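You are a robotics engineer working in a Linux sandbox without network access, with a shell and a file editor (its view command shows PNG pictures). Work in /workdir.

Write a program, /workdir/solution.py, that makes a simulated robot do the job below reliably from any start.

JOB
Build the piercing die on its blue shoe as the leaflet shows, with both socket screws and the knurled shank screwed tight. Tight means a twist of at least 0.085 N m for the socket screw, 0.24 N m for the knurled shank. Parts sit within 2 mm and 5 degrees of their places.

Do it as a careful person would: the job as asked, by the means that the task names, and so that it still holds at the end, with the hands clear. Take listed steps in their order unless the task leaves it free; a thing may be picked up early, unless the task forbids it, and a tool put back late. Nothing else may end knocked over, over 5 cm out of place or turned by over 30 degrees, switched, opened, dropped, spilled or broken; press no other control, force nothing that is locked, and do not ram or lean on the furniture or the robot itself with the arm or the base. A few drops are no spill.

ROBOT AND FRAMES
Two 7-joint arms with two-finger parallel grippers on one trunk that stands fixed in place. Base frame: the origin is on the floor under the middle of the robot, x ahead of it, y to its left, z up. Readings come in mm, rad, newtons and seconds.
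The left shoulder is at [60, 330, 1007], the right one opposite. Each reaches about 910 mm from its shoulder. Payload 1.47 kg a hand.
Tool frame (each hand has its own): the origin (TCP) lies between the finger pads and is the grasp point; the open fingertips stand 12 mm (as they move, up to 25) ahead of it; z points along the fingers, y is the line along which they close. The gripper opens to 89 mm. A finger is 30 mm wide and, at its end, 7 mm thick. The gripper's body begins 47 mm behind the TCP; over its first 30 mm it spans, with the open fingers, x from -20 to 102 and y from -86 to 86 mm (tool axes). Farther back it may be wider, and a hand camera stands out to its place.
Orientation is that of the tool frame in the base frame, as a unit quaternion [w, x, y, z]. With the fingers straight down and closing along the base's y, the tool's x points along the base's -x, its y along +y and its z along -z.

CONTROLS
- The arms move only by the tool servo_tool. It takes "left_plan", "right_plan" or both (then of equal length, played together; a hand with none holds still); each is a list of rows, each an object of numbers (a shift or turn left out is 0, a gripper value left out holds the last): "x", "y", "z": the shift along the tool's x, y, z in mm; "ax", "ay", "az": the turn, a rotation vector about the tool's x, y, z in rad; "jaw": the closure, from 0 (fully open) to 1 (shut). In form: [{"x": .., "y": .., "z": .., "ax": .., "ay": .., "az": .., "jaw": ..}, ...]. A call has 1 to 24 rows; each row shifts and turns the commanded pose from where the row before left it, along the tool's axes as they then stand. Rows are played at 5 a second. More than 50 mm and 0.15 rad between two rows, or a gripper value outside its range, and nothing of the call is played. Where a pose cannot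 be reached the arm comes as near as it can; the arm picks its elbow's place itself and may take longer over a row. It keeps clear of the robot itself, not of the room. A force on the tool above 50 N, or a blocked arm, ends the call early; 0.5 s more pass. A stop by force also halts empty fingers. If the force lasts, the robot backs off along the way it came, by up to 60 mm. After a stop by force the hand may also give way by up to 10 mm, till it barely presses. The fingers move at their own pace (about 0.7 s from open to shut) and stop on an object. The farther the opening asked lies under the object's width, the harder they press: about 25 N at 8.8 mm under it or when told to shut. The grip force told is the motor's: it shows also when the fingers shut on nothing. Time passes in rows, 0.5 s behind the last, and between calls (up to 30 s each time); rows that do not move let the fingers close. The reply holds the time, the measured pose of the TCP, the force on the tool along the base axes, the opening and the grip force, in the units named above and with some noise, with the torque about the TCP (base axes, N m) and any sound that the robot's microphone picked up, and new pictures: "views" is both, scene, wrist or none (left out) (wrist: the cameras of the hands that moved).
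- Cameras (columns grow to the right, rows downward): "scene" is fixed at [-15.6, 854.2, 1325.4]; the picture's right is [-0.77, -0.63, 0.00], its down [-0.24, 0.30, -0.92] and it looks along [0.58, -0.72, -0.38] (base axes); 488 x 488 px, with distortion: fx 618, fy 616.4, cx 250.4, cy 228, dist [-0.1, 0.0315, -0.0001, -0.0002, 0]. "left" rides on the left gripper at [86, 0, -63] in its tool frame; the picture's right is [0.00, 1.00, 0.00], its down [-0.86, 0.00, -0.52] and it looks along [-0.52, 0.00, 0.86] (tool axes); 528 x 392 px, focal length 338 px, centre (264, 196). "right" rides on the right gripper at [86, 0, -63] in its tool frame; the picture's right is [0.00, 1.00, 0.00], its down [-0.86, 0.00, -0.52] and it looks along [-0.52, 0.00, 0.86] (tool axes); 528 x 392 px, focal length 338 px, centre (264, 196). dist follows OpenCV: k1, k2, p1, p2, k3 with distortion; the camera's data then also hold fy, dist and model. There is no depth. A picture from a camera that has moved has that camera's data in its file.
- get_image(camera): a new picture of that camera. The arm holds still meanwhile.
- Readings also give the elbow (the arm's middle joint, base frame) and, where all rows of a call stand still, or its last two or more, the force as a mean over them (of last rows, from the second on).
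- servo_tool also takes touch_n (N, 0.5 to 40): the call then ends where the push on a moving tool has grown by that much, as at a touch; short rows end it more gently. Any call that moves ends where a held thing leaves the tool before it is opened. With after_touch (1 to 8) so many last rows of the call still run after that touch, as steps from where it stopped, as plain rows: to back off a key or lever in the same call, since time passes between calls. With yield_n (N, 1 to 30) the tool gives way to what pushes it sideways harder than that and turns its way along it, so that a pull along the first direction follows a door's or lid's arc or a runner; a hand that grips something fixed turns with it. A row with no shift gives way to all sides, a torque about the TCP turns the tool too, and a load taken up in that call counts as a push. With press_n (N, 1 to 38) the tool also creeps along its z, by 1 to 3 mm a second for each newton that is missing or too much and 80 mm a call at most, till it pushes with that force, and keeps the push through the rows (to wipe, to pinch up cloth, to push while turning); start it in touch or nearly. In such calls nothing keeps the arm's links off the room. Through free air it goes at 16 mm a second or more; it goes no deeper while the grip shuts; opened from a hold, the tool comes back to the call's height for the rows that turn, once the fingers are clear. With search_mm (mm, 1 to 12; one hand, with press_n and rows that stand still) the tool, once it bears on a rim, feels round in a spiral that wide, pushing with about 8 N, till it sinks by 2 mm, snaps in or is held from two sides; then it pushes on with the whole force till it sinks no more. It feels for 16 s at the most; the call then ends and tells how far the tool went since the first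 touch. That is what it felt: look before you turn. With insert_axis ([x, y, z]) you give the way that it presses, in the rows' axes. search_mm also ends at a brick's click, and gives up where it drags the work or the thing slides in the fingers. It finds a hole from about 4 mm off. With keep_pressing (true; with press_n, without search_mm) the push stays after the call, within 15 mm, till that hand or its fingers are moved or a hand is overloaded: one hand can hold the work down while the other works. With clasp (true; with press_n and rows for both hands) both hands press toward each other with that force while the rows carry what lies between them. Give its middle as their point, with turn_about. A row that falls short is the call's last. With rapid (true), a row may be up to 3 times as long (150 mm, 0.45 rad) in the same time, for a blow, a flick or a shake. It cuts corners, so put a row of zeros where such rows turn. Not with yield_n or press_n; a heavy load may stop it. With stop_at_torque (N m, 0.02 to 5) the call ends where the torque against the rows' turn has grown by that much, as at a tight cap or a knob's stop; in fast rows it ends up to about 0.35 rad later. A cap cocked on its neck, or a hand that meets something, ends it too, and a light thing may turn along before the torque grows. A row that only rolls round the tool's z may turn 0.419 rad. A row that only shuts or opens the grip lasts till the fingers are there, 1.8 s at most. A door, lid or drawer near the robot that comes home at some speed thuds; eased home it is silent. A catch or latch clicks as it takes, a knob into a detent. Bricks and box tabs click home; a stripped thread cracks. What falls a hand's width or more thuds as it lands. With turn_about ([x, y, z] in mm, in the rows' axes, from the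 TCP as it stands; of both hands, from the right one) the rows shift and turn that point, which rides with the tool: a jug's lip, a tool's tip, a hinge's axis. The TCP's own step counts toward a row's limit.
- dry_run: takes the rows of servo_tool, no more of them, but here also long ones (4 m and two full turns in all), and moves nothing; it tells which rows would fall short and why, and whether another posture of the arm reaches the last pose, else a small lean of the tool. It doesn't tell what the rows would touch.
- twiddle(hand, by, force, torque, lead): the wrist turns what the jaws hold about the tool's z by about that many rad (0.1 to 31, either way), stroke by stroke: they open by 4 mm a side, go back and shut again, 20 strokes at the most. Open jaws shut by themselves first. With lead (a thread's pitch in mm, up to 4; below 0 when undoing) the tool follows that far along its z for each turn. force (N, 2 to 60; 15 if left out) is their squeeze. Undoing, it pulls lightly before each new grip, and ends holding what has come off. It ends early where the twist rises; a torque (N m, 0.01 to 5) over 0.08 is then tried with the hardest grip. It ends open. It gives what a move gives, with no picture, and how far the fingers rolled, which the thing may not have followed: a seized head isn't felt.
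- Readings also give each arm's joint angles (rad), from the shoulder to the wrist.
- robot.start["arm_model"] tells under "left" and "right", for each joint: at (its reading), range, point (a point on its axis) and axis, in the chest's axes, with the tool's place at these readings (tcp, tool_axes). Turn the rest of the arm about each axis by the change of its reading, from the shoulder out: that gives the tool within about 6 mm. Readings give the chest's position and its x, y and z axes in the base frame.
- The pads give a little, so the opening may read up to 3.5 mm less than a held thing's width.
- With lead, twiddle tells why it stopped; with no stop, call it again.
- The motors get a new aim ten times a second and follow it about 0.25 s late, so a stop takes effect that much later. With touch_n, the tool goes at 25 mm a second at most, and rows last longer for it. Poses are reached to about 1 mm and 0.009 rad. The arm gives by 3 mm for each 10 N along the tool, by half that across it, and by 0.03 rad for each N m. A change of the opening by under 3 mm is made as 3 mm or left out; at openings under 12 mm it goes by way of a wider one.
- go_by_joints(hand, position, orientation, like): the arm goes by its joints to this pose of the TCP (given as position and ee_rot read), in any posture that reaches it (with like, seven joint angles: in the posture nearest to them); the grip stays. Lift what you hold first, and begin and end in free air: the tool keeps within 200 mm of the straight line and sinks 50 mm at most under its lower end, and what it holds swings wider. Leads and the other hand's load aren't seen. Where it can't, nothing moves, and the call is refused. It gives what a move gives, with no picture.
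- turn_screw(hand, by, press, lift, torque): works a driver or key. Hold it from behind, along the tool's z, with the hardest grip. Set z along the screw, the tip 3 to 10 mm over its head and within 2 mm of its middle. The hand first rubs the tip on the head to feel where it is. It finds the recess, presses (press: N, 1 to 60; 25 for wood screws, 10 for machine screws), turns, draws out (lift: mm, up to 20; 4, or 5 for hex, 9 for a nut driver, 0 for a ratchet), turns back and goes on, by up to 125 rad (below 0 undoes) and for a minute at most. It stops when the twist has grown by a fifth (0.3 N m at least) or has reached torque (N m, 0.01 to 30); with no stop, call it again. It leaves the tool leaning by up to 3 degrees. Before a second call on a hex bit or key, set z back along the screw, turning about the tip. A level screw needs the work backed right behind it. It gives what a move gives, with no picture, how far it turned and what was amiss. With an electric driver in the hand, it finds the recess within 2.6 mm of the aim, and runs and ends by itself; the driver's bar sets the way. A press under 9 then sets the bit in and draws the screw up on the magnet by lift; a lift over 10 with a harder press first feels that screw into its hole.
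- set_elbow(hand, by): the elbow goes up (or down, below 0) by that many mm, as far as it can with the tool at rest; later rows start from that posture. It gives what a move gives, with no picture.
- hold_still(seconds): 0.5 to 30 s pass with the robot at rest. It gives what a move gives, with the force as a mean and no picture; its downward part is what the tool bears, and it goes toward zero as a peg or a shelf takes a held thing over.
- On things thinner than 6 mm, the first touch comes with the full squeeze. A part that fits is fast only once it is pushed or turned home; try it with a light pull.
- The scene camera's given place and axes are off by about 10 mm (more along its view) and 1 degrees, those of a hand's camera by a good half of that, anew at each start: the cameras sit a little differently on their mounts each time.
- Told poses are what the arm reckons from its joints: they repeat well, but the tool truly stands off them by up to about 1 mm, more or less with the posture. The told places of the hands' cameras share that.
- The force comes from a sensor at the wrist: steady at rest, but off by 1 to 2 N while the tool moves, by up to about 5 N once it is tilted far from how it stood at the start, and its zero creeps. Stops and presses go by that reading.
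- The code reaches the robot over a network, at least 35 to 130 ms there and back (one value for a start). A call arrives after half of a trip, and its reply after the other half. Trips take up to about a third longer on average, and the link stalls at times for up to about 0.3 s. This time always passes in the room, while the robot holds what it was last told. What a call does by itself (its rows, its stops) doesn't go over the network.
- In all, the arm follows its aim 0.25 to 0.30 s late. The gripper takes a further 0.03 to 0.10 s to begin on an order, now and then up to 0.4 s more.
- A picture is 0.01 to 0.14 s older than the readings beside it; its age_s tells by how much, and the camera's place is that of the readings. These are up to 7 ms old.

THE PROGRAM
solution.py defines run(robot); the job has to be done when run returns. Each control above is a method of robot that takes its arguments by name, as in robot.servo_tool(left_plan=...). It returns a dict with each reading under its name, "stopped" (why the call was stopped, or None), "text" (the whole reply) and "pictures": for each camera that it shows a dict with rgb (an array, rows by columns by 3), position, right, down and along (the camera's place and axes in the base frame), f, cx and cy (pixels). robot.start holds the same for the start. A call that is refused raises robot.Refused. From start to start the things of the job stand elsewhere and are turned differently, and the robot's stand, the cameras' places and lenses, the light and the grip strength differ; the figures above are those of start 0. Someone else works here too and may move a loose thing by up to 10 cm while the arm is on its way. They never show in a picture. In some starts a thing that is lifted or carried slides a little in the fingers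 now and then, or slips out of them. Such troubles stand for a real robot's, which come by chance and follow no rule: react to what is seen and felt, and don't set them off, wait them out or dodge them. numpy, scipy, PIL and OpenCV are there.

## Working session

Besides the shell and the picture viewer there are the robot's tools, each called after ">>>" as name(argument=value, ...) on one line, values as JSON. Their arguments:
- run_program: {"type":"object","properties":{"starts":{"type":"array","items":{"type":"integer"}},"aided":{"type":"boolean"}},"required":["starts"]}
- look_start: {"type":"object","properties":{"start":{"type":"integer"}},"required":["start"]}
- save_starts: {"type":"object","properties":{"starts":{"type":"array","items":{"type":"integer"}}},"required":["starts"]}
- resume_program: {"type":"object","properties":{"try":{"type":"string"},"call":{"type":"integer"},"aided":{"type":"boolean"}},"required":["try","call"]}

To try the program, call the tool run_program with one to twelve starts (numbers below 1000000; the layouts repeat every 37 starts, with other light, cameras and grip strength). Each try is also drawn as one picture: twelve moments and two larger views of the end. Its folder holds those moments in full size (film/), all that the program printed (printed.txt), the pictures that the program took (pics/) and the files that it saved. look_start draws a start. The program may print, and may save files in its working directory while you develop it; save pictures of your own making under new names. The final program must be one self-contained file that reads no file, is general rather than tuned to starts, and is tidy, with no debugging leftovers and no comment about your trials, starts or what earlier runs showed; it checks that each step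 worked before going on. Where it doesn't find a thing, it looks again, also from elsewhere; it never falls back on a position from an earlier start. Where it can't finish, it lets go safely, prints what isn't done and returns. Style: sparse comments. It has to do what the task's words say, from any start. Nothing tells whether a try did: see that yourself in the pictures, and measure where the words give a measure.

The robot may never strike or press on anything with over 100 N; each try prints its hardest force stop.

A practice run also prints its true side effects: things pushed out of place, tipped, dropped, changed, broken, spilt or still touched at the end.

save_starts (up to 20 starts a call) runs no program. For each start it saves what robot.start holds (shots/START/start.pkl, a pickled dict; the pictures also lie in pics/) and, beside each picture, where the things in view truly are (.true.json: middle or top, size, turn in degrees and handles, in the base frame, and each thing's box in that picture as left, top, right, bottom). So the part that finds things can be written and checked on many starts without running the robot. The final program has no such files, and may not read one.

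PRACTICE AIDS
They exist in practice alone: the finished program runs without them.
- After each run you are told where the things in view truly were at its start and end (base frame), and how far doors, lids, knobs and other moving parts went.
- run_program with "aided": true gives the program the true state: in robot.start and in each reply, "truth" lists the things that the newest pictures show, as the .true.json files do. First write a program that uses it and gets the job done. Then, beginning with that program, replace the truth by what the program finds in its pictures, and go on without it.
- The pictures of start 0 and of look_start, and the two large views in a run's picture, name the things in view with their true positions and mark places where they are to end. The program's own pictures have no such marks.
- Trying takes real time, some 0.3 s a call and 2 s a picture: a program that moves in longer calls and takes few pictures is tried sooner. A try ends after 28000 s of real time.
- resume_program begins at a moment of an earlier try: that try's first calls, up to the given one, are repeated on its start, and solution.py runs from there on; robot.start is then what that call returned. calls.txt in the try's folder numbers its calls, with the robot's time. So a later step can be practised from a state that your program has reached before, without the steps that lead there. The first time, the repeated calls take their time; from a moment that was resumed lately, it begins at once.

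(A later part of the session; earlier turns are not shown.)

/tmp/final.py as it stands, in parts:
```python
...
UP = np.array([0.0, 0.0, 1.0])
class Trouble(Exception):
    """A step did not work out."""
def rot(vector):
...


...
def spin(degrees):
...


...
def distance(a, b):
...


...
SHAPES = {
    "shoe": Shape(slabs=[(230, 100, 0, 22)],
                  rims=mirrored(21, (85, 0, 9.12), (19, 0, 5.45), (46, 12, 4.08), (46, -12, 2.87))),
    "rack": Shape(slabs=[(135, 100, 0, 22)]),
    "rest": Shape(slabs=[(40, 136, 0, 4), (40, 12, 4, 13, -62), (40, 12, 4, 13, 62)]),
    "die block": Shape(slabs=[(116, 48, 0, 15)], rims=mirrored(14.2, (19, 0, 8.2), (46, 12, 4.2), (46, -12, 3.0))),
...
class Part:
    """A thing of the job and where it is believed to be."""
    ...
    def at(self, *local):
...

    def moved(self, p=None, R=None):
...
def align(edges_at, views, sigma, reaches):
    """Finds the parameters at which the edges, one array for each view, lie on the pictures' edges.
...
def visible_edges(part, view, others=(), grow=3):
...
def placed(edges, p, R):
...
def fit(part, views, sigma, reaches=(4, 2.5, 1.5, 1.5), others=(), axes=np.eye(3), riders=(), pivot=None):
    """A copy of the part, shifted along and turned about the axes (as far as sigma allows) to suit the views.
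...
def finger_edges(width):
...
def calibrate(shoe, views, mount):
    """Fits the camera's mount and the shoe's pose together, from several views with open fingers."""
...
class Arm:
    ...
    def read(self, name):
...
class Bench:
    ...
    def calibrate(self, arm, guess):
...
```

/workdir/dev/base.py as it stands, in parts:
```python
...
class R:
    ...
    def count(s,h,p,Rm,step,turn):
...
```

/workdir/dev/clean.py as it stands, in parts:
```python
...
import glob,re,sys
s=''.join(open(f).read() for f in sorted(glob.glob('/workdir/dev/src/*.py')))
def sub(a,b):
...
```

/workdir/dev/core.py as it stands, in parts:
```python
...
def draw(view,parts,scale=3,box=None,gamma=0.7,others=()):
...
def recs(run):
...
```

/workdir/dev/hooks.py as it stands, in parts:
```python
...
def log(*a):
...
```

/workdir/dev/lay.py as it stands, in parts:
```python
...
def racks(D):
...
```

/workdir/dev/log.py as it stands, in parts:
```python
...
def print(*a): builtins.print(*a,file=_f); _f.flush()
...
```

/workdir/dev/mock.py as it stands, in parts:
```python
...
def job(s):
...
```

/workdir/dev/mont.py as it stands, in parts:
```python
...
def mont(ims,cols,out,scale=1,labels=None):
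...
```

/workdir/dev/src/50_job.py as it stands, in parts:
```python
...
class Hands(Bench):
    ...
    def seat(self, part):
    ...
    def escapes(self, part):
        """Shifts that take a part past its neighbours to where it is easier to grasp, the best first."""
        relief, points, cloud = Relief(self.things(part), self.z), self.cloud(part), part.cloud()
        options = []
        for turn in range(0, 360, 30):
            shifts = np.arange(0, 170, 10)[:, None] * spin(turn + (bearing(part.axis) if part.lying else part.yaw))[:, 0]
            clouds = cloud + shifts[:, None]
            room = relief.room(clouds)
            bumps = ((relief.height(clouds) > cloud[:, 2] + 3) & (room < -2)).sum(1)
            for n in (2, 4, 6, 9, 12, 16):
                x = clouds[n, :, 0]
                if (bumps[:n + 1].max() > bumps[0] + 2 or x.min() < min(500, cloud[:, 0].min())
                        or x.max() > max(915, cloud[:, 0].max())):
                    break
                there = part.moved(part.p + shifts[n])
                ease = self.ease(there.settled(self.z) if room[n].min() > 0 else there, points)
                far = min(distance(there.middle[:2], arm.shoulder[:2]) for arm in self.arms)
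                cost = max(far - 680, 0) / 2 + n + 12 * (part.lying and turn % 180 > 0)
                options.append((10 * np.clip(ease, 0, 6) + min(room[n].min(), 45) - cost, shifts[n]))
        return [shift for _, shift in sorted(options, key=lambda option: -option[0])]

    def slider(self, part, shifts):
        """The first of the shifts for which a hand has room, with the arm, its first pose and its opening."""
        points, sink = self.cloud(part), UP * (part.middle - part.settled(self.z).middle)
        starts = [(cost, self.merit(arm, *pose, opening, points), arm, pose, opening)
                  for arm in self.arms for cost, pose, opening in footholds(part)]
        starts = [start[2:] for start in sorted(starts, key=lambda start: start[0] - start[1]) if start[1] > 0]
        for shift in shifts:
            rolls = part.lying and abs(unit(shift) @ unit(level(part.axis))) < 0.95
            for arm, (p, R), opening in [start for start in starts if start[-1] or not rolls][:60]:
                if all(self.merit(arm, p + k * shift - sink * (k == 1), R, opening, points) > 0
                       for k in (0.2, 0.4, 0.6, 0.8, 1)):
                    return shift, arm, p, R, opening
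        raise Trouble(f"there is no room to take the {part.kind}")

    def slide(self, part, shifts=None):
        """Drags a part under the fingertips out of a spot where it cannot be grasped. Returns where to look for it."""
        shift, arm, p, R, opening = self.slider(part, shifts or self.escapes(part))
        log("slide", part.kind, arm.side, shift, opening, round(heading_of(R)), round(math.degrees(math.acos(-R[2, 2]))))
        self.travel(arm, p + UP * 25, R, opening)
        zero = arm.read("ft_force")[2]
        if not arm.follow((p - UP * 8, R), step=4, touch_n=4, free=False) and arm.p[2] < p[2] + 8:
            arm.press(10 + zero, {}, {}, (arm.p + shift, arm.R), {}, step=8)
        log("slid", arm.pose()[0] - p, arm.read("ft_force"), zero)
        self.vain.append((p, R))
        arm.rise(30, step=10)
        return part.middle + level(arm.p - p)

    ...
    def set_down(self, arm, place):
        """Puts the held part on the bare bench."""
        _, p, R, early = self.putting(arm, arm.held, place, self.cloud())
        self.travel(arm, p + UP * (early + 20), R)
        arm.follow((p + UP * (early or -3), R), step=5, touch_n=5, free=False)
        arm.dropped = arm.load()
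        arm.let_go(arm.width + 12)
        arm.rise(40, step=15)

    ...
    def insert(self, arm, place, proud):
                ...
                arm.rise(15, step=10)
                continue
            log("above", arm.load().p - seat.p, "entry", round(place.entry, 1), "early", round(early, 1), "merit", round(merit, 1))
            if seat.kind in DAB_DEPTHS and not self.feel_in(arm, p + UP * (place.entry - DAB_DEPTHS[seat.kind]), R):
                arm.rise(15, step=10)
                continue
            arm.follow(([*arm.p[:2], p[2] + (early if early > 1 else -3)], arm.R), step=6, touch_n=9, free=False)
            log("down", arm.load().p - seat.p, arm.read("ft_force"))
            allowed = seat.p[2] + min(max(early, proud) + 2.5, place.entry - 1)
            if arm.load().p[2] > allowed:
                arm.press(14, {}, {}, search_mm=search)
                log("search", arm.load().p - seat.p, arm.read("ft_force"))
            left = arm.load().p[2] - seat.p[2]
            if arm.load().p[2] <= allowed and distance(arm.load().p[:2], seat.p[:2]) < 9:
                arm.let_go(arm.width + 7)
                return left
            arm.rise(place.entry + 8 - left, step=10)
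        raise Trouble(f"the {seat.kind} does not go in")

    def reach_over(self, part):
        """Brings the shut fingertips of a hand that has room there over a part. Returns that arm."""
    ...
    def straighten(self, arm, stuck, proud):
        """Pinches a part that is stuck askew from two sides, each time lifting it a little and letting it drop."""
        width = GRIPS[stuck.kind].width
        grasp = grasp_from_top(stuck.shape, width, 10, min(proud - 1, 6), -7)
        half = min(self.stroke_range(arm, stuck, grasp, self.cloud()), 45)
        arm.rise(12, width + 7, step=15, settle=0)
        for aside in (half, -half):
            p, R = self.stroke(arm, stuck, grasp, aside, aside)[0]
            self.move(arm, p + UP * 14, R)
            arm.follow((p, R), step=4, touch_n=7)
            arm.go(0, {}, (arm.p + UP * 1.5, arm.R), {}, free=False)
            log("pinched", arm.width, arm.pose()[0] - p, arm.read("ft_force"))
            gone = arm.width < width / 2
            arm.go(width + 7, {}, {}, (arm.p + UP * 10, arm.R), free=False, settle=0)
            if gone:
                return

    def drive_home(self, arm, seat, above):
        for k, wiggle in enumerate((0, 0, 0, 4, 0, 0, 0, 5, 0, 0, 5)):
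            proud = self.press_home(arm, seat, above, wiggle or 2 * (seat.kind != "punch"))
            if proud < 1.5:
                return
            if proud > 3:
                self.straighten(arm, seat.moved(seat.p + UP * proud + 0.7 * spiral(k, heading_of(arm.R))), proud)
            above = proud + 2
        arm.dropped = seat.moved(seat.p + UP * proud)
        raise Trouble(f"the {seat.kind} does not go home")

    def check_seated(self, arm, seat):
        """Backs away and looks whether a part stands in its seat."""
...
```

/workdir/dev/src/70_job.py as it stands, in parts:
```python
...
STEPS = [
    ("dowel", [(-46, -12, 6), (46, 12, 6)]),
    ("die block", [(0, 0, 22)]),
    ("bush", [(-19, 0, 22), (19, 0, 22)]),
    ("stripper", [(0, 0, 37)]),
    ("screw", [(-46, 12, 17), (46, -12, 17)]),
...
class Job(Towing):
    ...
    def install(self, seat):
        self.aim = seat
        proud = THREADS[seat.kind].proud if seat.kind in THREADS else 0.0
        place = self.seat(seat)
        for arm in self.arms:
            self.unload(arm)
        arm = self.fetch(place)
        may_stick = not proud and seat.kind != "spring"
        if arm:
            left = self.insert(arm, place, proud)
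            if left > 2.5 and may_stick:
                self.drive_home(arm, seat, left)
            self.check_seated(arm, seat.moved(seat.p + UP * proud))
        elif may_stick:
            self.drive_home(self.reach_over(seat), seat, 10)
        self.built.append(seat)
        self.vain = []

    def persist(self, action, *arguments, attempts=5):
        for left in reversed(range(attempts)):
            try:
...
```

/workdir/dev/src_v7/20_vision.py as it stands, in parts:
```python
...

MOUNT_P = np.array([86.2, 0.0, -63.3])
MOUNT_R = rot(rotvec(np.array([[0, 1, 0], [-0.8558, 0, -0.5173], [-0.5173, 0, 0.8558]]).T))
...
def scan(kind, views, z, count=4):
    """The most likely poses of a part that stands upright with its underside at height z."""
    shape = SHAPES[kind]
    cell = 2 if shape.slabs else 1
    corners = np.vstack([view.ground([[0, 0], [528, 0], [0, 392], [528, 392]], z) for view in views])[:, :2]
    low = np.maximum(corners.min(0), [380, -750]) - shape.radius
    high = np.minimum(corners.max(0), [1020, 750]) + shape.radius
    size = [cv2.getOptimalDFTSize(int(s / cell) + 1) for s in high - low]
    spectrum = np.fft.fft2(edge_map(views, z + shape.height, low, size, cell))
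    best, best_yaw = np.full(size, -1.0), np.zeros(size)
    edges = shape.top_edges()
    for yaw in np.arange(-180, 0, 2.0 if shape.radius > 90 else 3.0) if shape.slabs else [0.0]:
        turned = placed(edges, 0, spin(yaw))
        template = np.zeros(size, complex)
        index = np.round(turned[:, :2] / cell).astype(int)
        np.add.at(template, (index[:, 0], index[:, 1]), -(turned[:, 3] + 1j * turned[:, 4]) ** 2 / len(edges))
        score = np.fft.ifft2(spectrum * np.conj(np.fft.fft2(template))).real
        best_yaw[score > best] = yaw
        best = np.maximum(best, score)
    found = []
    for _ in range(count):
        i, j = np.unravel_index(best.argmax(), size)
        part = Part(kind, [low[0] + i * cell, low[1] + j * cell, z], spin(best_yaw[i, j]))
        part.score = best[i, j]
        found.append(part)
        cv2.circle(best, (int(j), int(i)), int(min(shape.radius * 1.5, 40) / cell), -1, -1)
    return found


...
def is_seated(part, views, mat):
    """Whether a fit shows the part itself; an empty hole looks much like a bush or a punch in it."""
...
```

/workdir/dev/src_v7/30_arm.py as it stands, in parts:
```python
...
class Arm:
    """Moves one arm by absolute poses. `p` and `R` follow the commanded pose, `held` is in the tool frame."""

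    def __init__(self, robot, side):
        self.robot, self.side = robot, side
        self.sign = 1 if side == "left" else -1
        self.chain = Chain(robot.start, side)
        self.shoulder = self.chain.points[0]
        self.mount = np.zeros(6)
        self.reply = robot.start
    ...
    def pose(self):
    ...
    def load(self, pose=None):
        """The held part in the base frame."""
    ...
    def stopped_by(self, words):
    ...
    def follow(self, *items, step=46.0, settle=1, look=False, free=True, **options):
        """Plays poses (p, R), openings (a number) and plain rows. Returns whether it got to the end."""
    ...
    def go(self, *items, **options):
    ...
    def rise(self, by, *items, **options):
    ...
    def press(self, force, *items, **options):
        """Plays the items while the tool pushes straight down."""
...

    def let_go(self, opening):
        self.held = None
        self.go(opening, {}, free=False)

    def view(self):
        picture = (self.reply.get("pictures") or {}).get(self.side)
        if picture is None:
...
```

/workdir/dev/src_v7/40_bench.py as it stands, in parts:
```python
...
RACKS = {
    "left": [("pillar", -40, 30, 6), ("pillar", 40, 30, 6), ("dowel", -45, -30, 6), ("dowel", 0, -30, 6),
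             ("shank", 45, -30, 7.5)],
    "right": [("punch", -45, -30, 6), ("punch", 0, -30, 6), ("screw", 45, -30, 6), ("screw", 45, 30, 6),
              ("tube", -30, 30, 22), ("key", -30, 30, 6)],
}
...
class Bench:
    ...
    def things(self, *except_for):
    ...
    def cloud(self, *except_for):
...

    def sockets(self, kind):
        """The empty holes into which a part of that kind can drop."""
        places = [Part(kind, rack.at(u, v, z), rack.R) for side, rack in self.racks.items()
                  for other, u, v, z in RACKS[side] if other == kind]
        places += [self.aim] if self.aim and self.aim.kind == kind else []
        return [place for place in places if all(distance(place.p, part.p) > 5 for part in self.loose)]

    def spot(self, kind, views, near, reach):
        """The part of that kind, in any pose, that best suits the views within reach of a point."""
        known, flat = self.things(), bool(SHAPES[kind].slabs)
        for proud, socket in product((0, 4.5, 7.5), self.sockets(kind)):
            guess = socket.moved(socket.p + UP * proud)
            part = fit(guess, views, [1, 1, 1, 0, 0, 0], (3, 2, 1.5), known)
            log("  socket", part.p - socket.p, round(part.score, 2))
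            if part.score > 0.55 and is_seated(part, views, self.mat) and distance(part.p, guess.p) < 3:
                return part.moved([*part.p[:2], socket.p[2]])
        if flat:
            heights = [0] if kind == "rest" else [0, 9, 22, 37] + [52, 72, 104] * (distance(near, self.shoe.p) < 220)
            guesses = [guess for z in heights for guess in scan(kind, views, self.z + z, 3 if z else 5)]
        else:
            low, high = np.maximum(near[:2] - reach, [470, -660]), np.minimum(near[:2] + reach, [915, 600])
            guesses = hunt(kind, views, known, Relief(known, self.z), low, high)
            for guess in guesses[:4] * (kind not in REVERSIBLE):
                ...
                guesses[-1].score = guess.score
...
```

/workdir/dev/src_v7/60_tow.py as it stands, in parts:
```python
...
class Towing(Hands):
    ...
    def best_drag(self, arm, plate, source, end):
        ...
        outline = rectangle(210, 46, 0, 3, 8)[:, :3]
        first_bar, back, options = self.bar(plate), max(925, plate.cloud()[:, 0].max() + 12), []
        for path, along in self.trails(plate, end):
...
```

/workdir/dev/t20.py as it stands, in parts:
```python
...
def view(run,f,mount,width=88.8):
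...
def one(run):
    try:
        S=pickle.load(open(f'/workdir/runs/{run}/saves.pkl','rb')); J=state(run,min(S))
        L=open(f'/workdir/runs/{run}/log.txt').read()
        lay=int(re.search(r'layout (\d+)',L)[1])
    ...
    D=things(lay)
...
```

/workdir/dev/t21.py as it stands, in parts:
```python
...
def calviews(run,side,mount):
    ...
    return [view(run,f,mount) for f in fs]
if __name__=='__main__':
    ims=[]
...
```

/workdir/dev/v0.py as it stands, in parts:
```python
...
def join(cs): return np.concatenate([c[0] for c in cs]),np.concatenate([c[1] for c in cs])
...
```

View /workdir/pics/a.png

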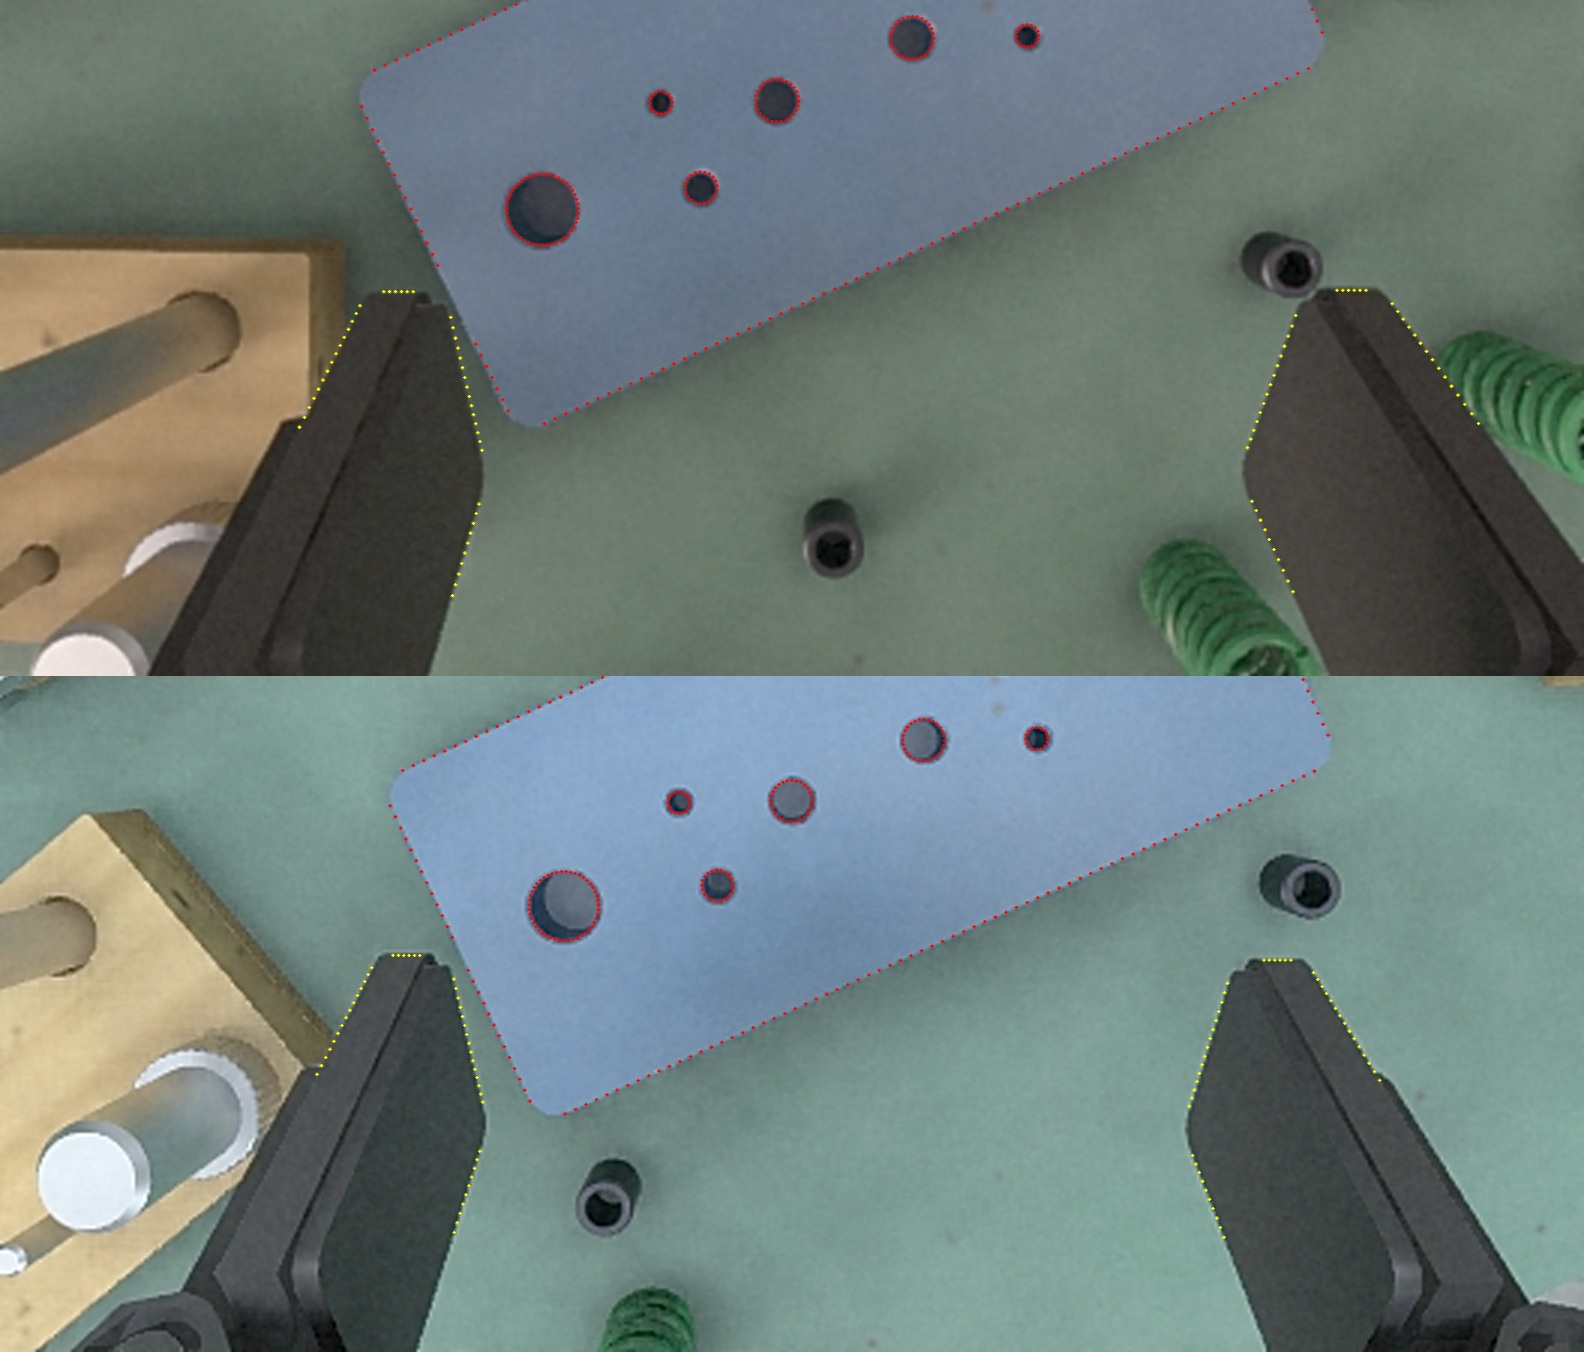

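```bash
cd /workdir/dev; cat > t22.py <<'E'
from t21 import *
import json
from multiprocessing import Pool
def cal2(shoe, views, mount, free_f, use_fingers=True):
    f0=views[0].focal
    for reaches in ((3,2,2,1.5),):
        start = mount.copy()
        seen = [(v,visible_edges(shoe, v, grow=5)) for v in views]
        fingers = [(view, placed(finger_edges(view.width), view.tcp, view.tool_R)) for view in views if use_fingers]
        def edges_at(x):
            mount[:] = start + x[4:10]
            for v in views: v.focal=f0*(1+x[10])
            p, R = shoe.p + x[:3], rot([0, 0, x[3]]) @ shoe.R
            return [placed(edges, p, R) for _, edges in seen] + [edges for _, edges in fingers]
        x, score = align(edges_at, [view for view, _ in seen + fingers],[20, 20, 20, 0.1, 6, 6, 6, 0.02, 0.02, 0.02,0.02*free_f], reaches)
        edges_at(x)
        shoe = shoe.moved(shoe.p + x[:3], rot([0, 0, x[3]]) @ shoe.R)
    for v in views: v.focal=f0
    return shoe,x[10]
def one(a):
    run,side=a
    m=np.zeros(6); V=calviews(run,side,m)
    s=calibrate(Part('shoe',[710,-50,740],spin(-90)),V,m)
    per=[fit(s,[v],[3,3,3,0,0,0.01],(2,1.5,1.5)).p-s.p for v in V]
    m0=m.copy()
    s2,df=cal2(s,V,m,1)
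    return f"{run} {side[0]} f {V[0].focal} {s.p-[710,-50,740]} per-view max {np.abs(per).max(0)} | free f {100*df:.2f}% {s2.p-[710,-50,740]}", s.p-[710,-50,740], s2.p-[710,-50,740]
if __name__=='__main__':
    runs=[f.split('/')[-2] for f in sorted(glob.glob('/workdir/runs/02[356]*/saves.pkl'))]
    with Pool(2) as P: res=P.map(one,[(r,s) for r in runs for s in('left','right')],1)
    for r in res: print(r[0])
    print(np.std([r[1] for r in res],0),np.std([r[2] for r in res],0))
E
time OMP_NUM_THREADS=1 python3 t22.py
```

```text
023_start53 l f 338.0 [ 0.09  1.1  -0.3 ] per-view max [0.12 0.06 0.3 ] | free f 0.37% [ 0.08  1.07 -0.73]
023_start53 r f 338.0 [1.08 1.17 0.52] per-view max [0.1  0.13 0.24] | free f -0.22% [1.09 1.14 0.77]
023_start54 l f 338.0 [-0.1  -0.64 -0.34] per-view max [0.13 0.1  0.15] | free f -0.41% [-0.03 -0.59  0.09]
023_start54 r f 338.0 [-1.7   0.25  0.72] per-view max [0.22 0.16 0.11] | free f -0.03% [-1.69  0.24  0.73]
023_start55 l f 338.0 [-0.05  0.47 -0.63] per-view max [0.09 0.05 0.13] | free f -0.03% [-0.05  0.46 -0.59]
023_start55 r f 338.0 [-1.65 -0.64  0.34] per-view max [0.26 0.08 0.15] | free f -0.66% [-1.58 -0.69  1.07]
023_start56 l f 338.0 [ 0.82  0.66 -0.39] per-view max [0.11 0.13 0.62] | free f -0.02% [ 0.82  0.67 -0.39]
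023_start56 r f 338.0 [0.68 1.92 1.21] per-view max [0.15 0.22 0.15] | free f -0.64% [0.72 1.84 1.85]
025_start57 l f 338.0 [0.62 1.05 0.12] per-view max [0.92 0.61 0.76] | free f -1.64% [0.76 1.14 1.75]
025_start57 r f 338.0 [0.62 2.08 2.13] per-view max [0.26 0.12 0.17] | free f -0.91% [0.69 1.94 3.27]
025_start58 l f 338.0 [-0.2   0.4  -0.66] per-view max [0.07 0.05 0.34] | free f -0.31% [-0.18  0.42 -0.32]
025_start58 r f 338.0 [-0.12  1.51 -0.02] per-view max [0.41 0.03 0.45] | free f -0.99% [-0.02  1.37  1.15]
026_start61 l f 338.0 [0.62 0.57 1.2 ] per-view max [0.19 0.25 0.26] | free f -0.53% [0.67 0.63 1.77]
026_start61 r f 338.0 [-0.84  0.13  0.51] per-view max [0.2  0.22 0.29] | free f 0.79% [-0.92  0.21 -0.55]
026_start62 l f 338.0 [ 0.57  0.55 -0.11] per-view max [0.17 0.1  0.15] | free f -0.70% [0.64 0.6  0.69]
026_start62 r f 338.0 [ 1.11 -0.34  0.6 ] per-view max [0.09 0.11 0.2 ] | free f -0.23% [ 1.11 -0.36  0.85]
026_start63 l f 338.0 [-2.11  0.95 -2.63] per-view max [0.18 0.27 0.42] | free f -0.10% [-2.1   0.97 -2.49]
026_start63 r f 338.0 [ 2.11 -0.13  0.91] per-view max [0.14 0.06 0.37] | free f -0.41% [ 2.13 -0.17  1.35]
026_start64 l f 338.0 [0.44 0.66 0.02] per-view max [0.06 0.09 0.37] | free f -0.17% [0.46 0.67 0.18]
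026_start64 r f 338.0 [-0.97  1.39  0.78] per-view max [0.04 1.14 0.83] | free f -0.09% [-0.96  1.39  0.9 ]
026_start65 l f 338.0 [-0.99 -0.84 -2.91] per-view max [0.56 0.19 0.51] | free f -1.33% [-0.89 -0.66 -1.55]
026_start65 r f 338.0 [2.14 0.13 0.41] per-view max [0.14 0.16 0.3 ] | free f -0.44% [2.17 0.08 0.94]
026_start66 l f 338.0 [-0.17  0.84 -0.22] per-view max [0.24 0.12 0.17] | free f -1.10% [-0.08  0.97  1.06]
026_start66 r f 338.0 [-1.1   2.26  0.09] per-view max [0.1  0.09 0.22] | free f -0.44% [-1.08  2.23  0.61]
026_start67 l f 338.0 [ 0.24  0.71 -0.24] per-view max [0.2  0.11 0.19] | free f 0.27% [ 0.21  0.66 -0.52]
026_start67 r f 338.0 [-0.51  0.5   0.21] per-view max [0.18 0.19 0.31] | free f -0.60% [-0.49  0.46  0.87]
026_start68 l f 338.0 [-0.13 -0.81  0.25] per-view max [0.29 0.18 0.17] | free f -0.96% [-0.   -0.68  1.42]
026_start68 r f 338.0 [-1.33 -0.2   1.29] per-view max [0.24 0.07 0.34] | free f -1.11% [-1.33 -0.27  2.31]
[1.04 0.82 1.01] [1.05 0.79 1.18]
real	0m5.402s
user	0m9.457s
sys	0m0.231s
```

```bash
cd /workdir/dev; cat > t23.py <<'E'
import re,glob,numpy as np,collections
A=collections.defaultdict(list)
for f in sorted(glob.glob('/workdir/runs/02[1356]*/log.txt')+glob.glob('/workdir/runs/019*/log.txt')):
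    L=open(f).read().split('\n'); z=[float(re.findall(r'-?\d+\.?\d*',l[11:])[2]) for l in L if 'calibrate' in l]
    if len(z)!=2: continue
    z=np.mean(z); row=[]
    for l in L:
        w=l[11:].split()
        if w[:1]==['plan'] and 'none' not in l: kind=w[1]; side=w[2] if w[2] in('left','right') else w[3]
        if w[:1] in(['pressed'],['down']):
            n=[float(x) for x in re.findall(r'-?\d+\.?\d*',l[11:])]
            if w[0]=='pressed': row.append(f'{kind[:2]}{side[0]} {n[2]:.1f}'); A['P',kind,side].append((n[2],n[2]+z-740))
            else: A['D',kind,side].append((n[2],n[2]+z-740))
    print(f.split('/')[-2],round(z-740,1),' '.join(row))
for k,v in sorted(A.items()):
    v=np.array(v); print(k,len(v),np.round(np.percentile(v[:,0],[0,10,50,90,100]),1),np.round(np.percentile(v[:,1],[0,10,50,90,100]),1))
E
python3 t23.py
```

```text
019_start49 0.3 bul -1.1 bur -1.0
019_start50 -0.9 bul -0.6 bur -1.6 pur 4.3 pur 4.2 pur 4.4 pur 4.2 pur -0.5
019_start51 -0.4 bul -0.9 bur -0.7 pur 5.1 pur 4.9 pur 0.2
019_start52 -0.1 bul -1.2 bur -1.0 pur 8.2 pur 7.3 pur 5.9 pur 4.8 pur -1.1
021_start2 -0.5 pur -0.6 pur -0.8
021_start3 -0.4 pur -0.5 pur -0.4
021_start4 -0.1 pur -0.4 pur -0.4
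021_start5 -1.1 pur -0.1 pur -0.1
023_start53 -0.2 bul -1.3 bur -1.2 pur -0.3 pur -0.4
023_start54 0.1 bul -1.1 bur -1.1 pur 4.2 pur -0.4 pur 4.3 pur -0.7
023_start55 -0.5 bul -1.1 bur -1.1 pur -0.1 pur -0.2
023_start56 0.3 bul -1.5 bur -1.1 pur 0.1 pul 0.1
025_start57 1.0 bul -1.9 bur -0.9 pur 0.0 pur -0.1
025_start58 -0.4 bul -1.1 bur -1.4 pur -0.1 pur -0.1
025_start59 -0.9 
025_start60 -0.5 
026_start61 0.5 bul -0.3 bur -1.8 pur -0.8 pur -0.8
026_start62 -0.1 bul -0.9 bur -1.1 pur -0.4 pur -0.2
026_start63 -1.5 
026_start64 0.1 bul -1.3 bur -1.0 pur 4.6
026_start65 -0.8 
026_start66 -0.5 bul -1.1 bur -1.2 pur -0.1 pur -0.3
026_start67 -0.4 bul -0.8 bur -1.5 pur -0.0 pur -0.1
026_start68 0.1 bur -0.7 bur -0.9 pur 4.8 pur -0.1 pur -0.4
('D', 'backing', 'right') 26 [-1.9 -1.4  0.6 18.9 24.5] [-2.5 -1.7  0.7 18.8 24.4]
('D', 'bush', 'left') 15 [ 8.5  8.5  9.4 13.9 14.1] [ 8.   8.6  9.2 13.5 14.4]
('D', 'bush', 'right') 17 [ 8.1  8.3  8.9 11.2 13.5] [ 7.4  8.   9.  11.7 13.4]
('D', 'die', 'left') 2 [-0.6 -0.5 -0.3 -0.1  0. ] [-1.1 -1.1 -0.9 -0.7 -0.7]
('D', 'die', 'right') 20 [-1.2 -1.  -0.6  0.2  0.9] [-2.1 -1.4 -0.8 -0.   1.3]
('D', 'dowel', 'left') 42 [-2.5 -0.9  0.3 13.6 14.3] [-4.  -1.4  0.2 13.2 14.4]
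('D', 'dowel', 'right') 2 [0.2 0.2 0.4 0.7 0.7] [-0.2 -0.2  0.   0.3  0.3]
('D', 'pillar', 'left') 43 [-2.4 -1.1  0.2  1.4 34.5] [-2.5 -1.3  0.   1.3 34.3]
('D', 'pillar', 'right') 1 [0.1 0.1 0.1 0.1 0.1] [-0.1 -0.1 -0.1 -0.1 -0.1]
('D', 'punch', 'left') 25 [-1.4 -0.4  0.7 28.7 39.4] [-1.2 -0.4  0.4 28.3 38.9]
('D', 'punch', 'right') 38 [ 9.4  9.8 10.5 30.  32.1] [ 8.8  9.3 10.2 29.9 32. ]
('D', 'screw', 'right') 41 [ 3.3  4.5  5.6  8.1 31.3] [ 2.4  4.2  5.4  8.  31.5]
('D', 'shank', 'left') 2 [5.6 5.7 6.1 6.5 6.6] [5.2 5.3 5.8 6.3 6.4]
('D', 'shank', 'right') 13 [5.5 6.4 6.9 8.4 8.7] [5.5 5.7 6.6 8.7 9.7]
('D', 'spring', 'left') 28 [-2.4 -1.9 -1.4 -0.2  0.8] [-2.7 -2.2 -1.7 -0.4  0.7]
('D', 'spring', 'right') 14 [-2.  -1.8 -1.2 -0.9 -0.8] [-2.4 -2.3 -1.6 -1.2 -0.7]
('D', 'stripper', 'right') 21 [-0.8 -0.4  0.   0.4  4.1] [-1.4 -0.8 -0.1  0.5  3.7]
('P', 'bush', 'left') 15 [-1.9 -1.4 -1.1 -0.7 -0.3] [-1.7 -1.6 -1.3 -0.9  0.2]
('P', 'bush', 'right') 17 [-1.8 -1.6 -1.1 -0.8 -0.6] [-2.5 -1.9 -1.1 -0.7  0.2]
('P', 'punch', 'left') 1 [0.1 0.1 0.1 0.1 0.1] [0.4 0.4 0.4 0.4 0.4]
('P', 'punch', 'right') 46 [-1.1 -0.6 -0.1  4.9  8.2] [-1.4 -1.2 -0.3  4.7  8.1]
```

```bash
cd /workdir/dev; python3 - <<'E'
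import re
def sub(f,a,b,n=1):
    p='/workdir/dev/src/'+f; s=open(p).read()
    assert s.count(a)==n,(f,a,s.count(a))
    open(p,'w').write(s.replace(a,b))
# the working strip
sub('20_vision.py','''MOUNT_P = np.array''','''# Parts are looked for in this strip of x: the floor lies before it, the leaflet with its drawings behind it.
FRONT, BACK = 470, 915
MOUNT_P = np.array''')
sub('20_vision.py','''    low = np.maximum(corners.min(0), [380, -750]) - shape.radius
    high = np.minimum(corners.max(0), [1020, 750]) + shape.radius
''','''    low = np.clip(corners.min(0), [FRONT, -750], [BACK, 750]) - shape.radius
    high = np.clip(corners.max(0), [FRONT, -750], [BACK, 750]) + shape.radius
''')
sub('20_vision.py','''    found = []
    for _ in range(count):
        i, j = np.unravel''','''    x = low[0] + cell * np.arange(size[0])
    best[(x < FRONT) | (x > BACK)] = -1
    found = []
    for _ in range(count):
        i, j = np.unravel''')
sub('40_bench.py','''low, high = np.maximum(near[:2] - reach, [470, -660]), np.minimum(near[:2] + reach, [915, 600])''',
 '''low, high = (np.clip(near[:2] + aside, [FRONT, -660], [BACK, 600]) for aside in (-reach, reach))''')
sub('50_job.py','x.max() > max(915, cloud','x.max() > max(BACK, cloud')
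sub('60_tow.py','max(925, plate.cloud()','max(BACK + 10, plate.cloud()')
# sockets
sub('40_bench.py','''    def sockets(self, kind):
        """The empty holes into which a part of that kind can drop."""
        places = [Part(kind, rack.at(u, v, z), rack.R) for side, rack in self.racks.items()
                  for other, u, v, z in RACKS[side] if other == kind]
        places += [self.aim] if self.aim and self.aim.kind == kind else []
        return [place for place in places if all(distance(place.p, part.p) > 5 for part in self.loose)]

    def spot(self, kind, views, near, reach):
        """The part of that kind, in any pose, that best suits the views within reach of a point."""
        known, flat = self.things(), bool(SHAPES[kind].slabs)
        for proud, socket in product((0, 4.5, 7.5), self.sockets(kind)):
            guess = socket.moved(socket.p + UP * proud)
            part = fit(guess, views, [1, 1, 1, 0, 0, 0], (3, 2, 1.5), known)
            log("  socket", part.p - socket.p, round(part.score, 2))
            if part.score > 0.55 and is_seated(part, views, self.mat) and distance(part.p, guess.p) < 3:
                return part.moved([*part.p[:2], socket.p[2]])
        if flat:
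''','''    def in_socket(self, kind, views):
        """A part of that kind that has dropped into its seat or into a hole of its rack, if there is one."""
        places = [Part(kind, rack.at(u, v, z), rack.R) for side, rack in self.racks.items()
                  for other, u, v, z in RACKS[side] if other == kind]
        places += [self.aim] if self.aim and self.aim.kind == kind else []
        sockets = [place for place in places if all(distance(place.p, part.p) > 5 for part in self.loose)]
        for proud, socket in product((0, 4.5, 7.5), sockets):
            guess = socket.moved(socket.p + UP * proud)
            part = fit(guess, views, [1, 1, 1, 0, 0, 0], (3, 2, 1.5), self.things())
            log("  socket", part.p - socket.p, round(part.score, 2))
            if part.score > 0.55 and is_seated(part, views, self.mat) and distance(part.p, guess.p) < 3:
                return part.moved([*part.p[:2], socket.p[2]])
        return None

    def spot(self, kind, views, near, reach):
        """The part of that kind, in any pose, that best suits the views within reach of a point."""
        known, flat, part = self.things(), bool(SHAPES[kind].slabs), self.in_socket(kind, views)
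        if part:
            return part
        if flat:
''')
E
grep -n "dropped" src/*.py
```

```text
src/30_arm.py:78:        self.dropped = None
src/30_arm.py:107:            self.dropped, self.held = self.load(), None
src/30_arm.py:108:            raise Trouble(f"the {self.dropped.kind} slipped out of the fingers")
src/40_bench.py:213:        """A part of that kind that has dropped into its seat or into a hole of its rack, if there is one."""
src/40_bench.py:302:            if arm.dropped:
src/40_bench.py:303:                part, arm.dropped = arm.dropped, None
src/50_job.py:307:        arm.dropped = arm.load()
src/50_job.py:423:        arm.dropped = seat.moved(seat.p + UP * proud)
src/50_job.py:434:            arm.dropped = seat.moved()
src/60_tow.py:184:                self.loose.append(plan[0].dropped)
src/60_tow.py:185:                plan[0].dropped = None
```

```bash
cd /workdir/dev; cat > ed.py <<'E'
def sub(f,a,b,n=1):
    p='/workdir/dev/src/'+f; s=open(p).read()
    assert s.count(a)==n,(f,a,s.count(a))
    open(p,'w').write(s.replace(a,b))
E
python3 - <<'E'
from ed import sub
sub('30_arm.py','''    def let_go(self, opening):
        self.held = None
        self.go(opening, {}, free=False)
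''','''    def let_go(self, opening):
        if self.held:
            self.dropped, self.held = self.load(), None
        if not self.follow(opening, {}, free=False):
            self.go(opening, {}, free=False)
''')
sub('30_arm.py','''    """Moves one arm by absolute poses. `p` and `R` follow the commanded pose, `held` is in the tool frame."""''',
'''    """Moves one arm by absolute poses. `p` and `R` follow the commanded pose, `held` is in the tool frame,
    and `dropped` is a part that has left the fingers and has not been seen since."""''')
sub('50_job.py','''        arm.dropped = arm.load()
        arm.let_go(arm.width + 12)''','''        arm.let_go(arm.width + 12)''')
sub('50_job.py','''        arm.dropped = seat.moved(seat.p + UP * proud)
''','')
sub('50_job.py','''            arm.dropped = seat.moved()
''','')
sub('50_job.py','''            arm.go(0, {}, (arm.p + UP * 1.5, arm.R), {}, free=False)
            log("pinched", arm.width, arm.pose()[0] - p, arm.read("ft_force"))
            gone = arm.width < width / 2
            arm.go(width + 7, {}, {}, (arm.p + UP * 10, arm.R), free=False, settle=0)
''','''            arm.follow(0, {}, (arm.p + UP * 1.5, arm.R), {}, free=False)
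            log("pinched", arm.width, arm.pose()[0] - p, arm.read("ft_force"))
            gone = arm.stopped_by("left the tool") or arm.width < width / 2
            arm.let_go(width + 7)
            arm.rise(10, free=False, settle=0)
''')
sub('50_job.py','''            if proud < 1.5:''','''            if proud < 2:''')
sub('50_job.py','''            allowed = seat.p[2] + min(max(early, proud) + 2.5, place.entry - 1)
            if arm.load().p[2] > allowed:
                arm.press(14, {}, {}, search_mm=search)
                log("search", arm.load().p - seat.p, arm.read("ft_force"))
            left = arm.load().p[2] - seat.p[2]
            if arm.load().p[2] <= allowed and distance(arm.load().p[:2], seat.p[:2]) < 9:
''','''            due = max(early, proud)
            if arm.load().p[2] - seat.p[2] > min(due + 2.5, place.entry - 1):
                arm.press(14, {}, {}, search_mm=search)
                log("search", arm.load().p - seat.p, arm.read("ft_force"))
            left = arm.load().p[2] - seat.p[2]
            if left < due + min(4.5, 0.42 * (place.entry - due)) and distance(arm.load().p[:2], seat.p[:2]) < 9:
''')
sub('70_job.py','''        self.aim = seat
''','''        self.aim, self.vain = seat, []
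''')
sub('70_job.py','''            self.check_seated(arm, seat.moved(seat.p + UP * proud))
        elif may_stick:
            self.drive_home(self.reach_over(seat), seat, 10)
        self.built.append(seat)
        self.vain = []
''','''            self.check_seated(arm, seat.moved(seat.p + UP * proud))
        elif may_stick:
            arm = self.reach_over(seat)
            arm.dropped = seat.moved()
            self.drive_home(arm, seat, 10)
        self.left.dropped = self.right.dropped = None
        self.built.append(seat)
''')
sub('50_job.py','''        """The first of the shifts for which a hand has room, with the arm, its first pose and its opening."""
''','''        """The first of the shifts for which a hand has room, with the arm, its first pose and its opening; or None."""
''')
sub('50_job.py','''        raise Trouble(f"there is no room to take the {part.kind}")
''','''        return None
''')
sub('50_job.py','''        shift, arm, p, R, opening = self.slider(part, shifts or self.escapes(part))
''','''        way = self.slider(part, shifts or self.escapes(part))
        if way is None:
            log("slide", part.kind, "no room")
            return part.middle
        shift, arm, p, R, opening = way
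''')
E
python3 - <<'E'
from core import *
from mock import job
J=job(3)
for kind,seats in STEPS:
    for l in seats:
        s=Part(kind,J.shoe.at(*l),J.shoe.R); pl=J.seat(s); print(kind,round(pl.entry,1),round(pl.drop,1)); J.built.append(s)
E
grep -h "^ *[0-9]* *[0-9]* above" ../runs/02[356]*/log.txt | awk '{print $(NF-4), $(NF-2)}' | sort | uniq -c | sort -k2,2n -k3,3n | awk '{printf "%s:%s/%s  ",$1,$2,$3}'
```

```text
dowel 16.0 11.0
dowel 16.0 11.0
die block 29.0 24.0
bush 15.0 10.0
bush 15.0 10.0
stripper 14.0 9.0
screw 32.0 27.0
screw 32.0 27.0
pillar 16.0 11.0
pillar 16.0 11.0
spring 84.0 79.0
spring 84.0 79.0
punch plate 34.0 29.0
punch 38.0 33.0
punch 38.0 33.0
backing plate 24.0 19.0
shank 15.0 10.0
12:14.0/0.0  13:15.0/0.0  1:15.0/8.1  1:15.0/8.2  1:15.0/8.3  2:15.0/8.4  1:15.0/8.5  1:15.0/8.6  4:15.0/8.7  3:15.0/8.9  1:15.0/9.0  2:15.0/9.1  3:15.0/9.3  1:15.0/9.4  1:15.0/9.6  2:15.0/9.7  58:16.0/0.0  13:24.0/0.0  14:29.0/0.0  1:32.0/3.5  1:32.0/3.9  1:32.0/4.5  2:32.0/4.6  1:32.0/4.9  1:32.0/5.0  1:32.0/5.1  1:32.0/5.2  1:32.0/5.3  4:32.0/5.4  1:32.0/5.5  4:32.0/5.6  1:32.0/5.9  1:32.0/6.0  1:32.0/6.2  1:32.0/7.6  1:32.0/8.0  14:34.0/0.0  1:38.0/8.8  1:38.0/9.1  2:38.0/9.3  1:38.0/9.6  1:38.0/9.7  2:38.0/9.8  2:38.0/9.9  1:38.0/10.0  4:38.0/10.1  4:38.0/10.2  4:38.0/10.3  4:38.0/10.4  2:38.0/10.5  1:38.0/10.6  1:38.0/10.9  2:38.0/11.0  3:38.0/11.4  1:38.0/26.5  28:84.0/0.0  
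```

```bash
cd /workdir/dev; python3 - <<'E'
import re,glob,numpy as np,collections
A=collections.defaultdict(list)
for f in sorted(glob.glob('/workdir/runs/0[12]*/log.txt')):
    if f.split('/')[-2]<'017': continue
    for l in open(f):
        w=l[11:].split()
        if w[:1]==['plan']: kind=w[1]+(w[2] if w[2] in('plate','block') else '')
        if w[:1]==['sits']:
            n=[float(x) for x in re.findall(r'-?\d+\.?\d*',l[11:])]
            A[kind].append((n[3],f.split('/')[-2]))
for k,v in A.items(): print(k,len(v),sorted(v)[:5],np.median([x[0] for x in v]))
E
grep -h "socket" ../runs/0[12]*/log.txt | awk '$NF>0.33' | head -40; grep -h "not in its seat" ../runs/*/log.txt | wc -l;  grep "not in its seat" ../runs/*/log.txt
```

```text
dowel 60 [(0.51, '023_start54'), (0.54, '021_start4'), (0.56, '017_start9'), (0.56, '019_start52'), (0.58, '024_start53')] 0.69
dieblock 29 [(0.74, '023_start53'), (0.75, '024_start53'), (0.82, '017_start11'), (0.82, '026_start67'), (0.84, '019_start51')] 0.91
stripper 30 [(0.05, '017_start9'), (0.09, '017_start9'), (0.26, '017_start9'), (0.78, '021_start5'), (0.79, '023_start53')] 0.88
pillar 46 [(0.48, '021_start5'), (0.58, '021_start4'), (0.59, '017_start9'), (0.59, '021_start3'), (0.6, '026_start61')] 0.68
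spring 47 [(0.35, '023_start54'), (0.38, '023_start55'), (0.38, '026_start66'), (0.39, '021_start2'), (0.39, '026_start64')] 0.6
backingplate 19 [(0.22, '017_start8'), (0.39, '017_start10'), (0.45, '017_start11'), (0.57, '019_start50'), (0.74, '026_start68')] 0.86
shank 17 [(0.03, '017_start10'), (0.11, '017_start11'), (0.43, '025_start58'), (0.44, '019_start51'), (0.47, '023_start53')] 0.48
punchplate 24 [(0.22, '017_start11'), (0.39, '017_start8'), (0.56, '019_start51'), (0.69, '017_start9'), (0.69, '026_start62')] 0.76
bush 32 [(0.64, '025_start57'), (0.64, '026_start68'), (0.67, '026_start62'), (0.69, '023_start53'), (0.69, '026_start61')] 0.74
screw 50 [(0.2, '024_start53'), (0.26, '019_start49'), (0.41, '021_start5'), (0.43, '023_start53'), (0.49, '019_start51')] 0.76
punch 36 [(0.35, '019_start52'), (0.5, '023_start53'), (0.56, '019_start52'), (0.56, '026_start66'), (0.58, '021_start3')] 0.72
 398   995   socket [-1.13 -0.39 -0.83] 0.66 
 587  1362   socket [0.37 1.83 0.15] 0.78 
 383  1040   socket [-0.08 -0.77 -0.95] 0.72 
 403  1080   socket [ 0.15  0.03 -0.9 ] 0.68 
 353   926   socket [ 0.26 -0.08 -0.34] 0.5 
 356   933   socket [-0.46  0.43  1.  ] 0.65 
5
../runs/017_start10/log.txt: 410  1015 TROUBLE the shank is not in its seat 
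../runs/017_start11/log.txt: 786  1848 TROUBLE the shank is not in its seat 
../runs/017_start9/log.txt: 345   956 TROUBLE the stripper is not in its seat 
../runs/017_start9/log.txt: 359   986 TROUBLE the stripper is not in its seat 
../runs/024_start53/log.txt: 139   323 TROUBLE the screw is not in its seat 
```

```bash
cd /workdir/dev; cat > t24.py <<'E'
from core import *
import re
ims=[]
for run in ('023_start54','023_start55','026_start66','021_start2','026_start64','024_start53','019_start49','021_start5','023_start53','019_start52','025_start58','019_start51'):
    R=recs(run)
    for l in open(f'/workdir/runs/{run}/log.txt'):
        if l[11:].startswith('sits'):
            n=[float(x) for x in re.findall(r'-?\d+\.?\d*',l[11:])]
            if n[3]<0.45:
                tag,v,parts=R[int(l.split('#')[-1])]
                im=draw(v,parts[:1],3,(parts[0].middle,65,65)); cv2.putText(im,f'{run} {parts[0].kind} {n[3]}',(3,15),0,0.55,(255,255,0),2); ims.append(im)
mont(ims,4,'/workdir/pics/a.png')
E
python3 t24.py; sed -n '/ 139   323 TROUBLE/,+25p' ../runs/024_start53/log.txt | cut -c1-170
```

```text
 139   323 TROUBLE the screw is not in its seat 
 142   329 track shoe [-0.13  0.21  0.  ] -0.1 0.63 0.63 
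 142   329   socket [-0.24 -0.08  0.12] 0.1 
 142   329   socket [0. 0. 0.] 0.0 
 142   329   socket [-0.54 -0.23  0.03] 0.2 
 142   329   socket [-0.39 -0.75  5.25] 0.19 
 142   329   socket [0.  0.  4.5] 0.0 
 142   329   socket [-0.26  0.03  4.14] 0.19 
 142   329   socket [-0.17 -0.37  7.86] 0.2 
 142   329   socket [0.  0.  7.5] 0.0 
 142   329   socket [0.45 0.46 8.06] 0.14 
 142   329   guess screw [676.72 -97.29 779.3 ] [0.42 0.03 0.9 ] 1.1 0.65 
 142   329   guess screw [678.52 -96.77 780.89] [-0.38 -0.03 -0.93] 0.83 0.49 
 142   329 spot screw #26
 142   329 spot screw #27
 142   329 spot screw #28
 142   329 found screw [676.72 -97.29 779.3 ] [0.42 0.03 0.9 ] 0.2 T[[722,-4,780,-94,0],[677,-97,780,-88,28]] 
 142   329 plan screw right 28 1 10.4 10.8 10.6 
 143   335 seen screw [ 1.8  -0.33  0.  ] 0.0 score 0.84 #29
 146   340 shut 8.7 28.2 [-0.3  0.1  1.2] [ 0.11  0.21 -0.03] 
 148   344 inhand [-2.6  -0.   -0.29] 3.41 0.87 #30
 148   344 die [-0.42 -0.62 -0.44] 0.01 score 0.71 #31
 149   346 above [ 0.07  0.09 34.88] entry 32.0 early 1.6 merit 12.1 
 150   348 dab 0 True [ 0.7   0.09 26.88] [-0.9  0.7  0.1] 
 151   350 down [1.   0.21 4.08] [-2.   0.2  3.6] 
 154   354 sits [ 0.27 -0.11 -3.06] 0.76 T[[722,-4,780,-94,0],[698,-96,780,-89,0]] #32
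```

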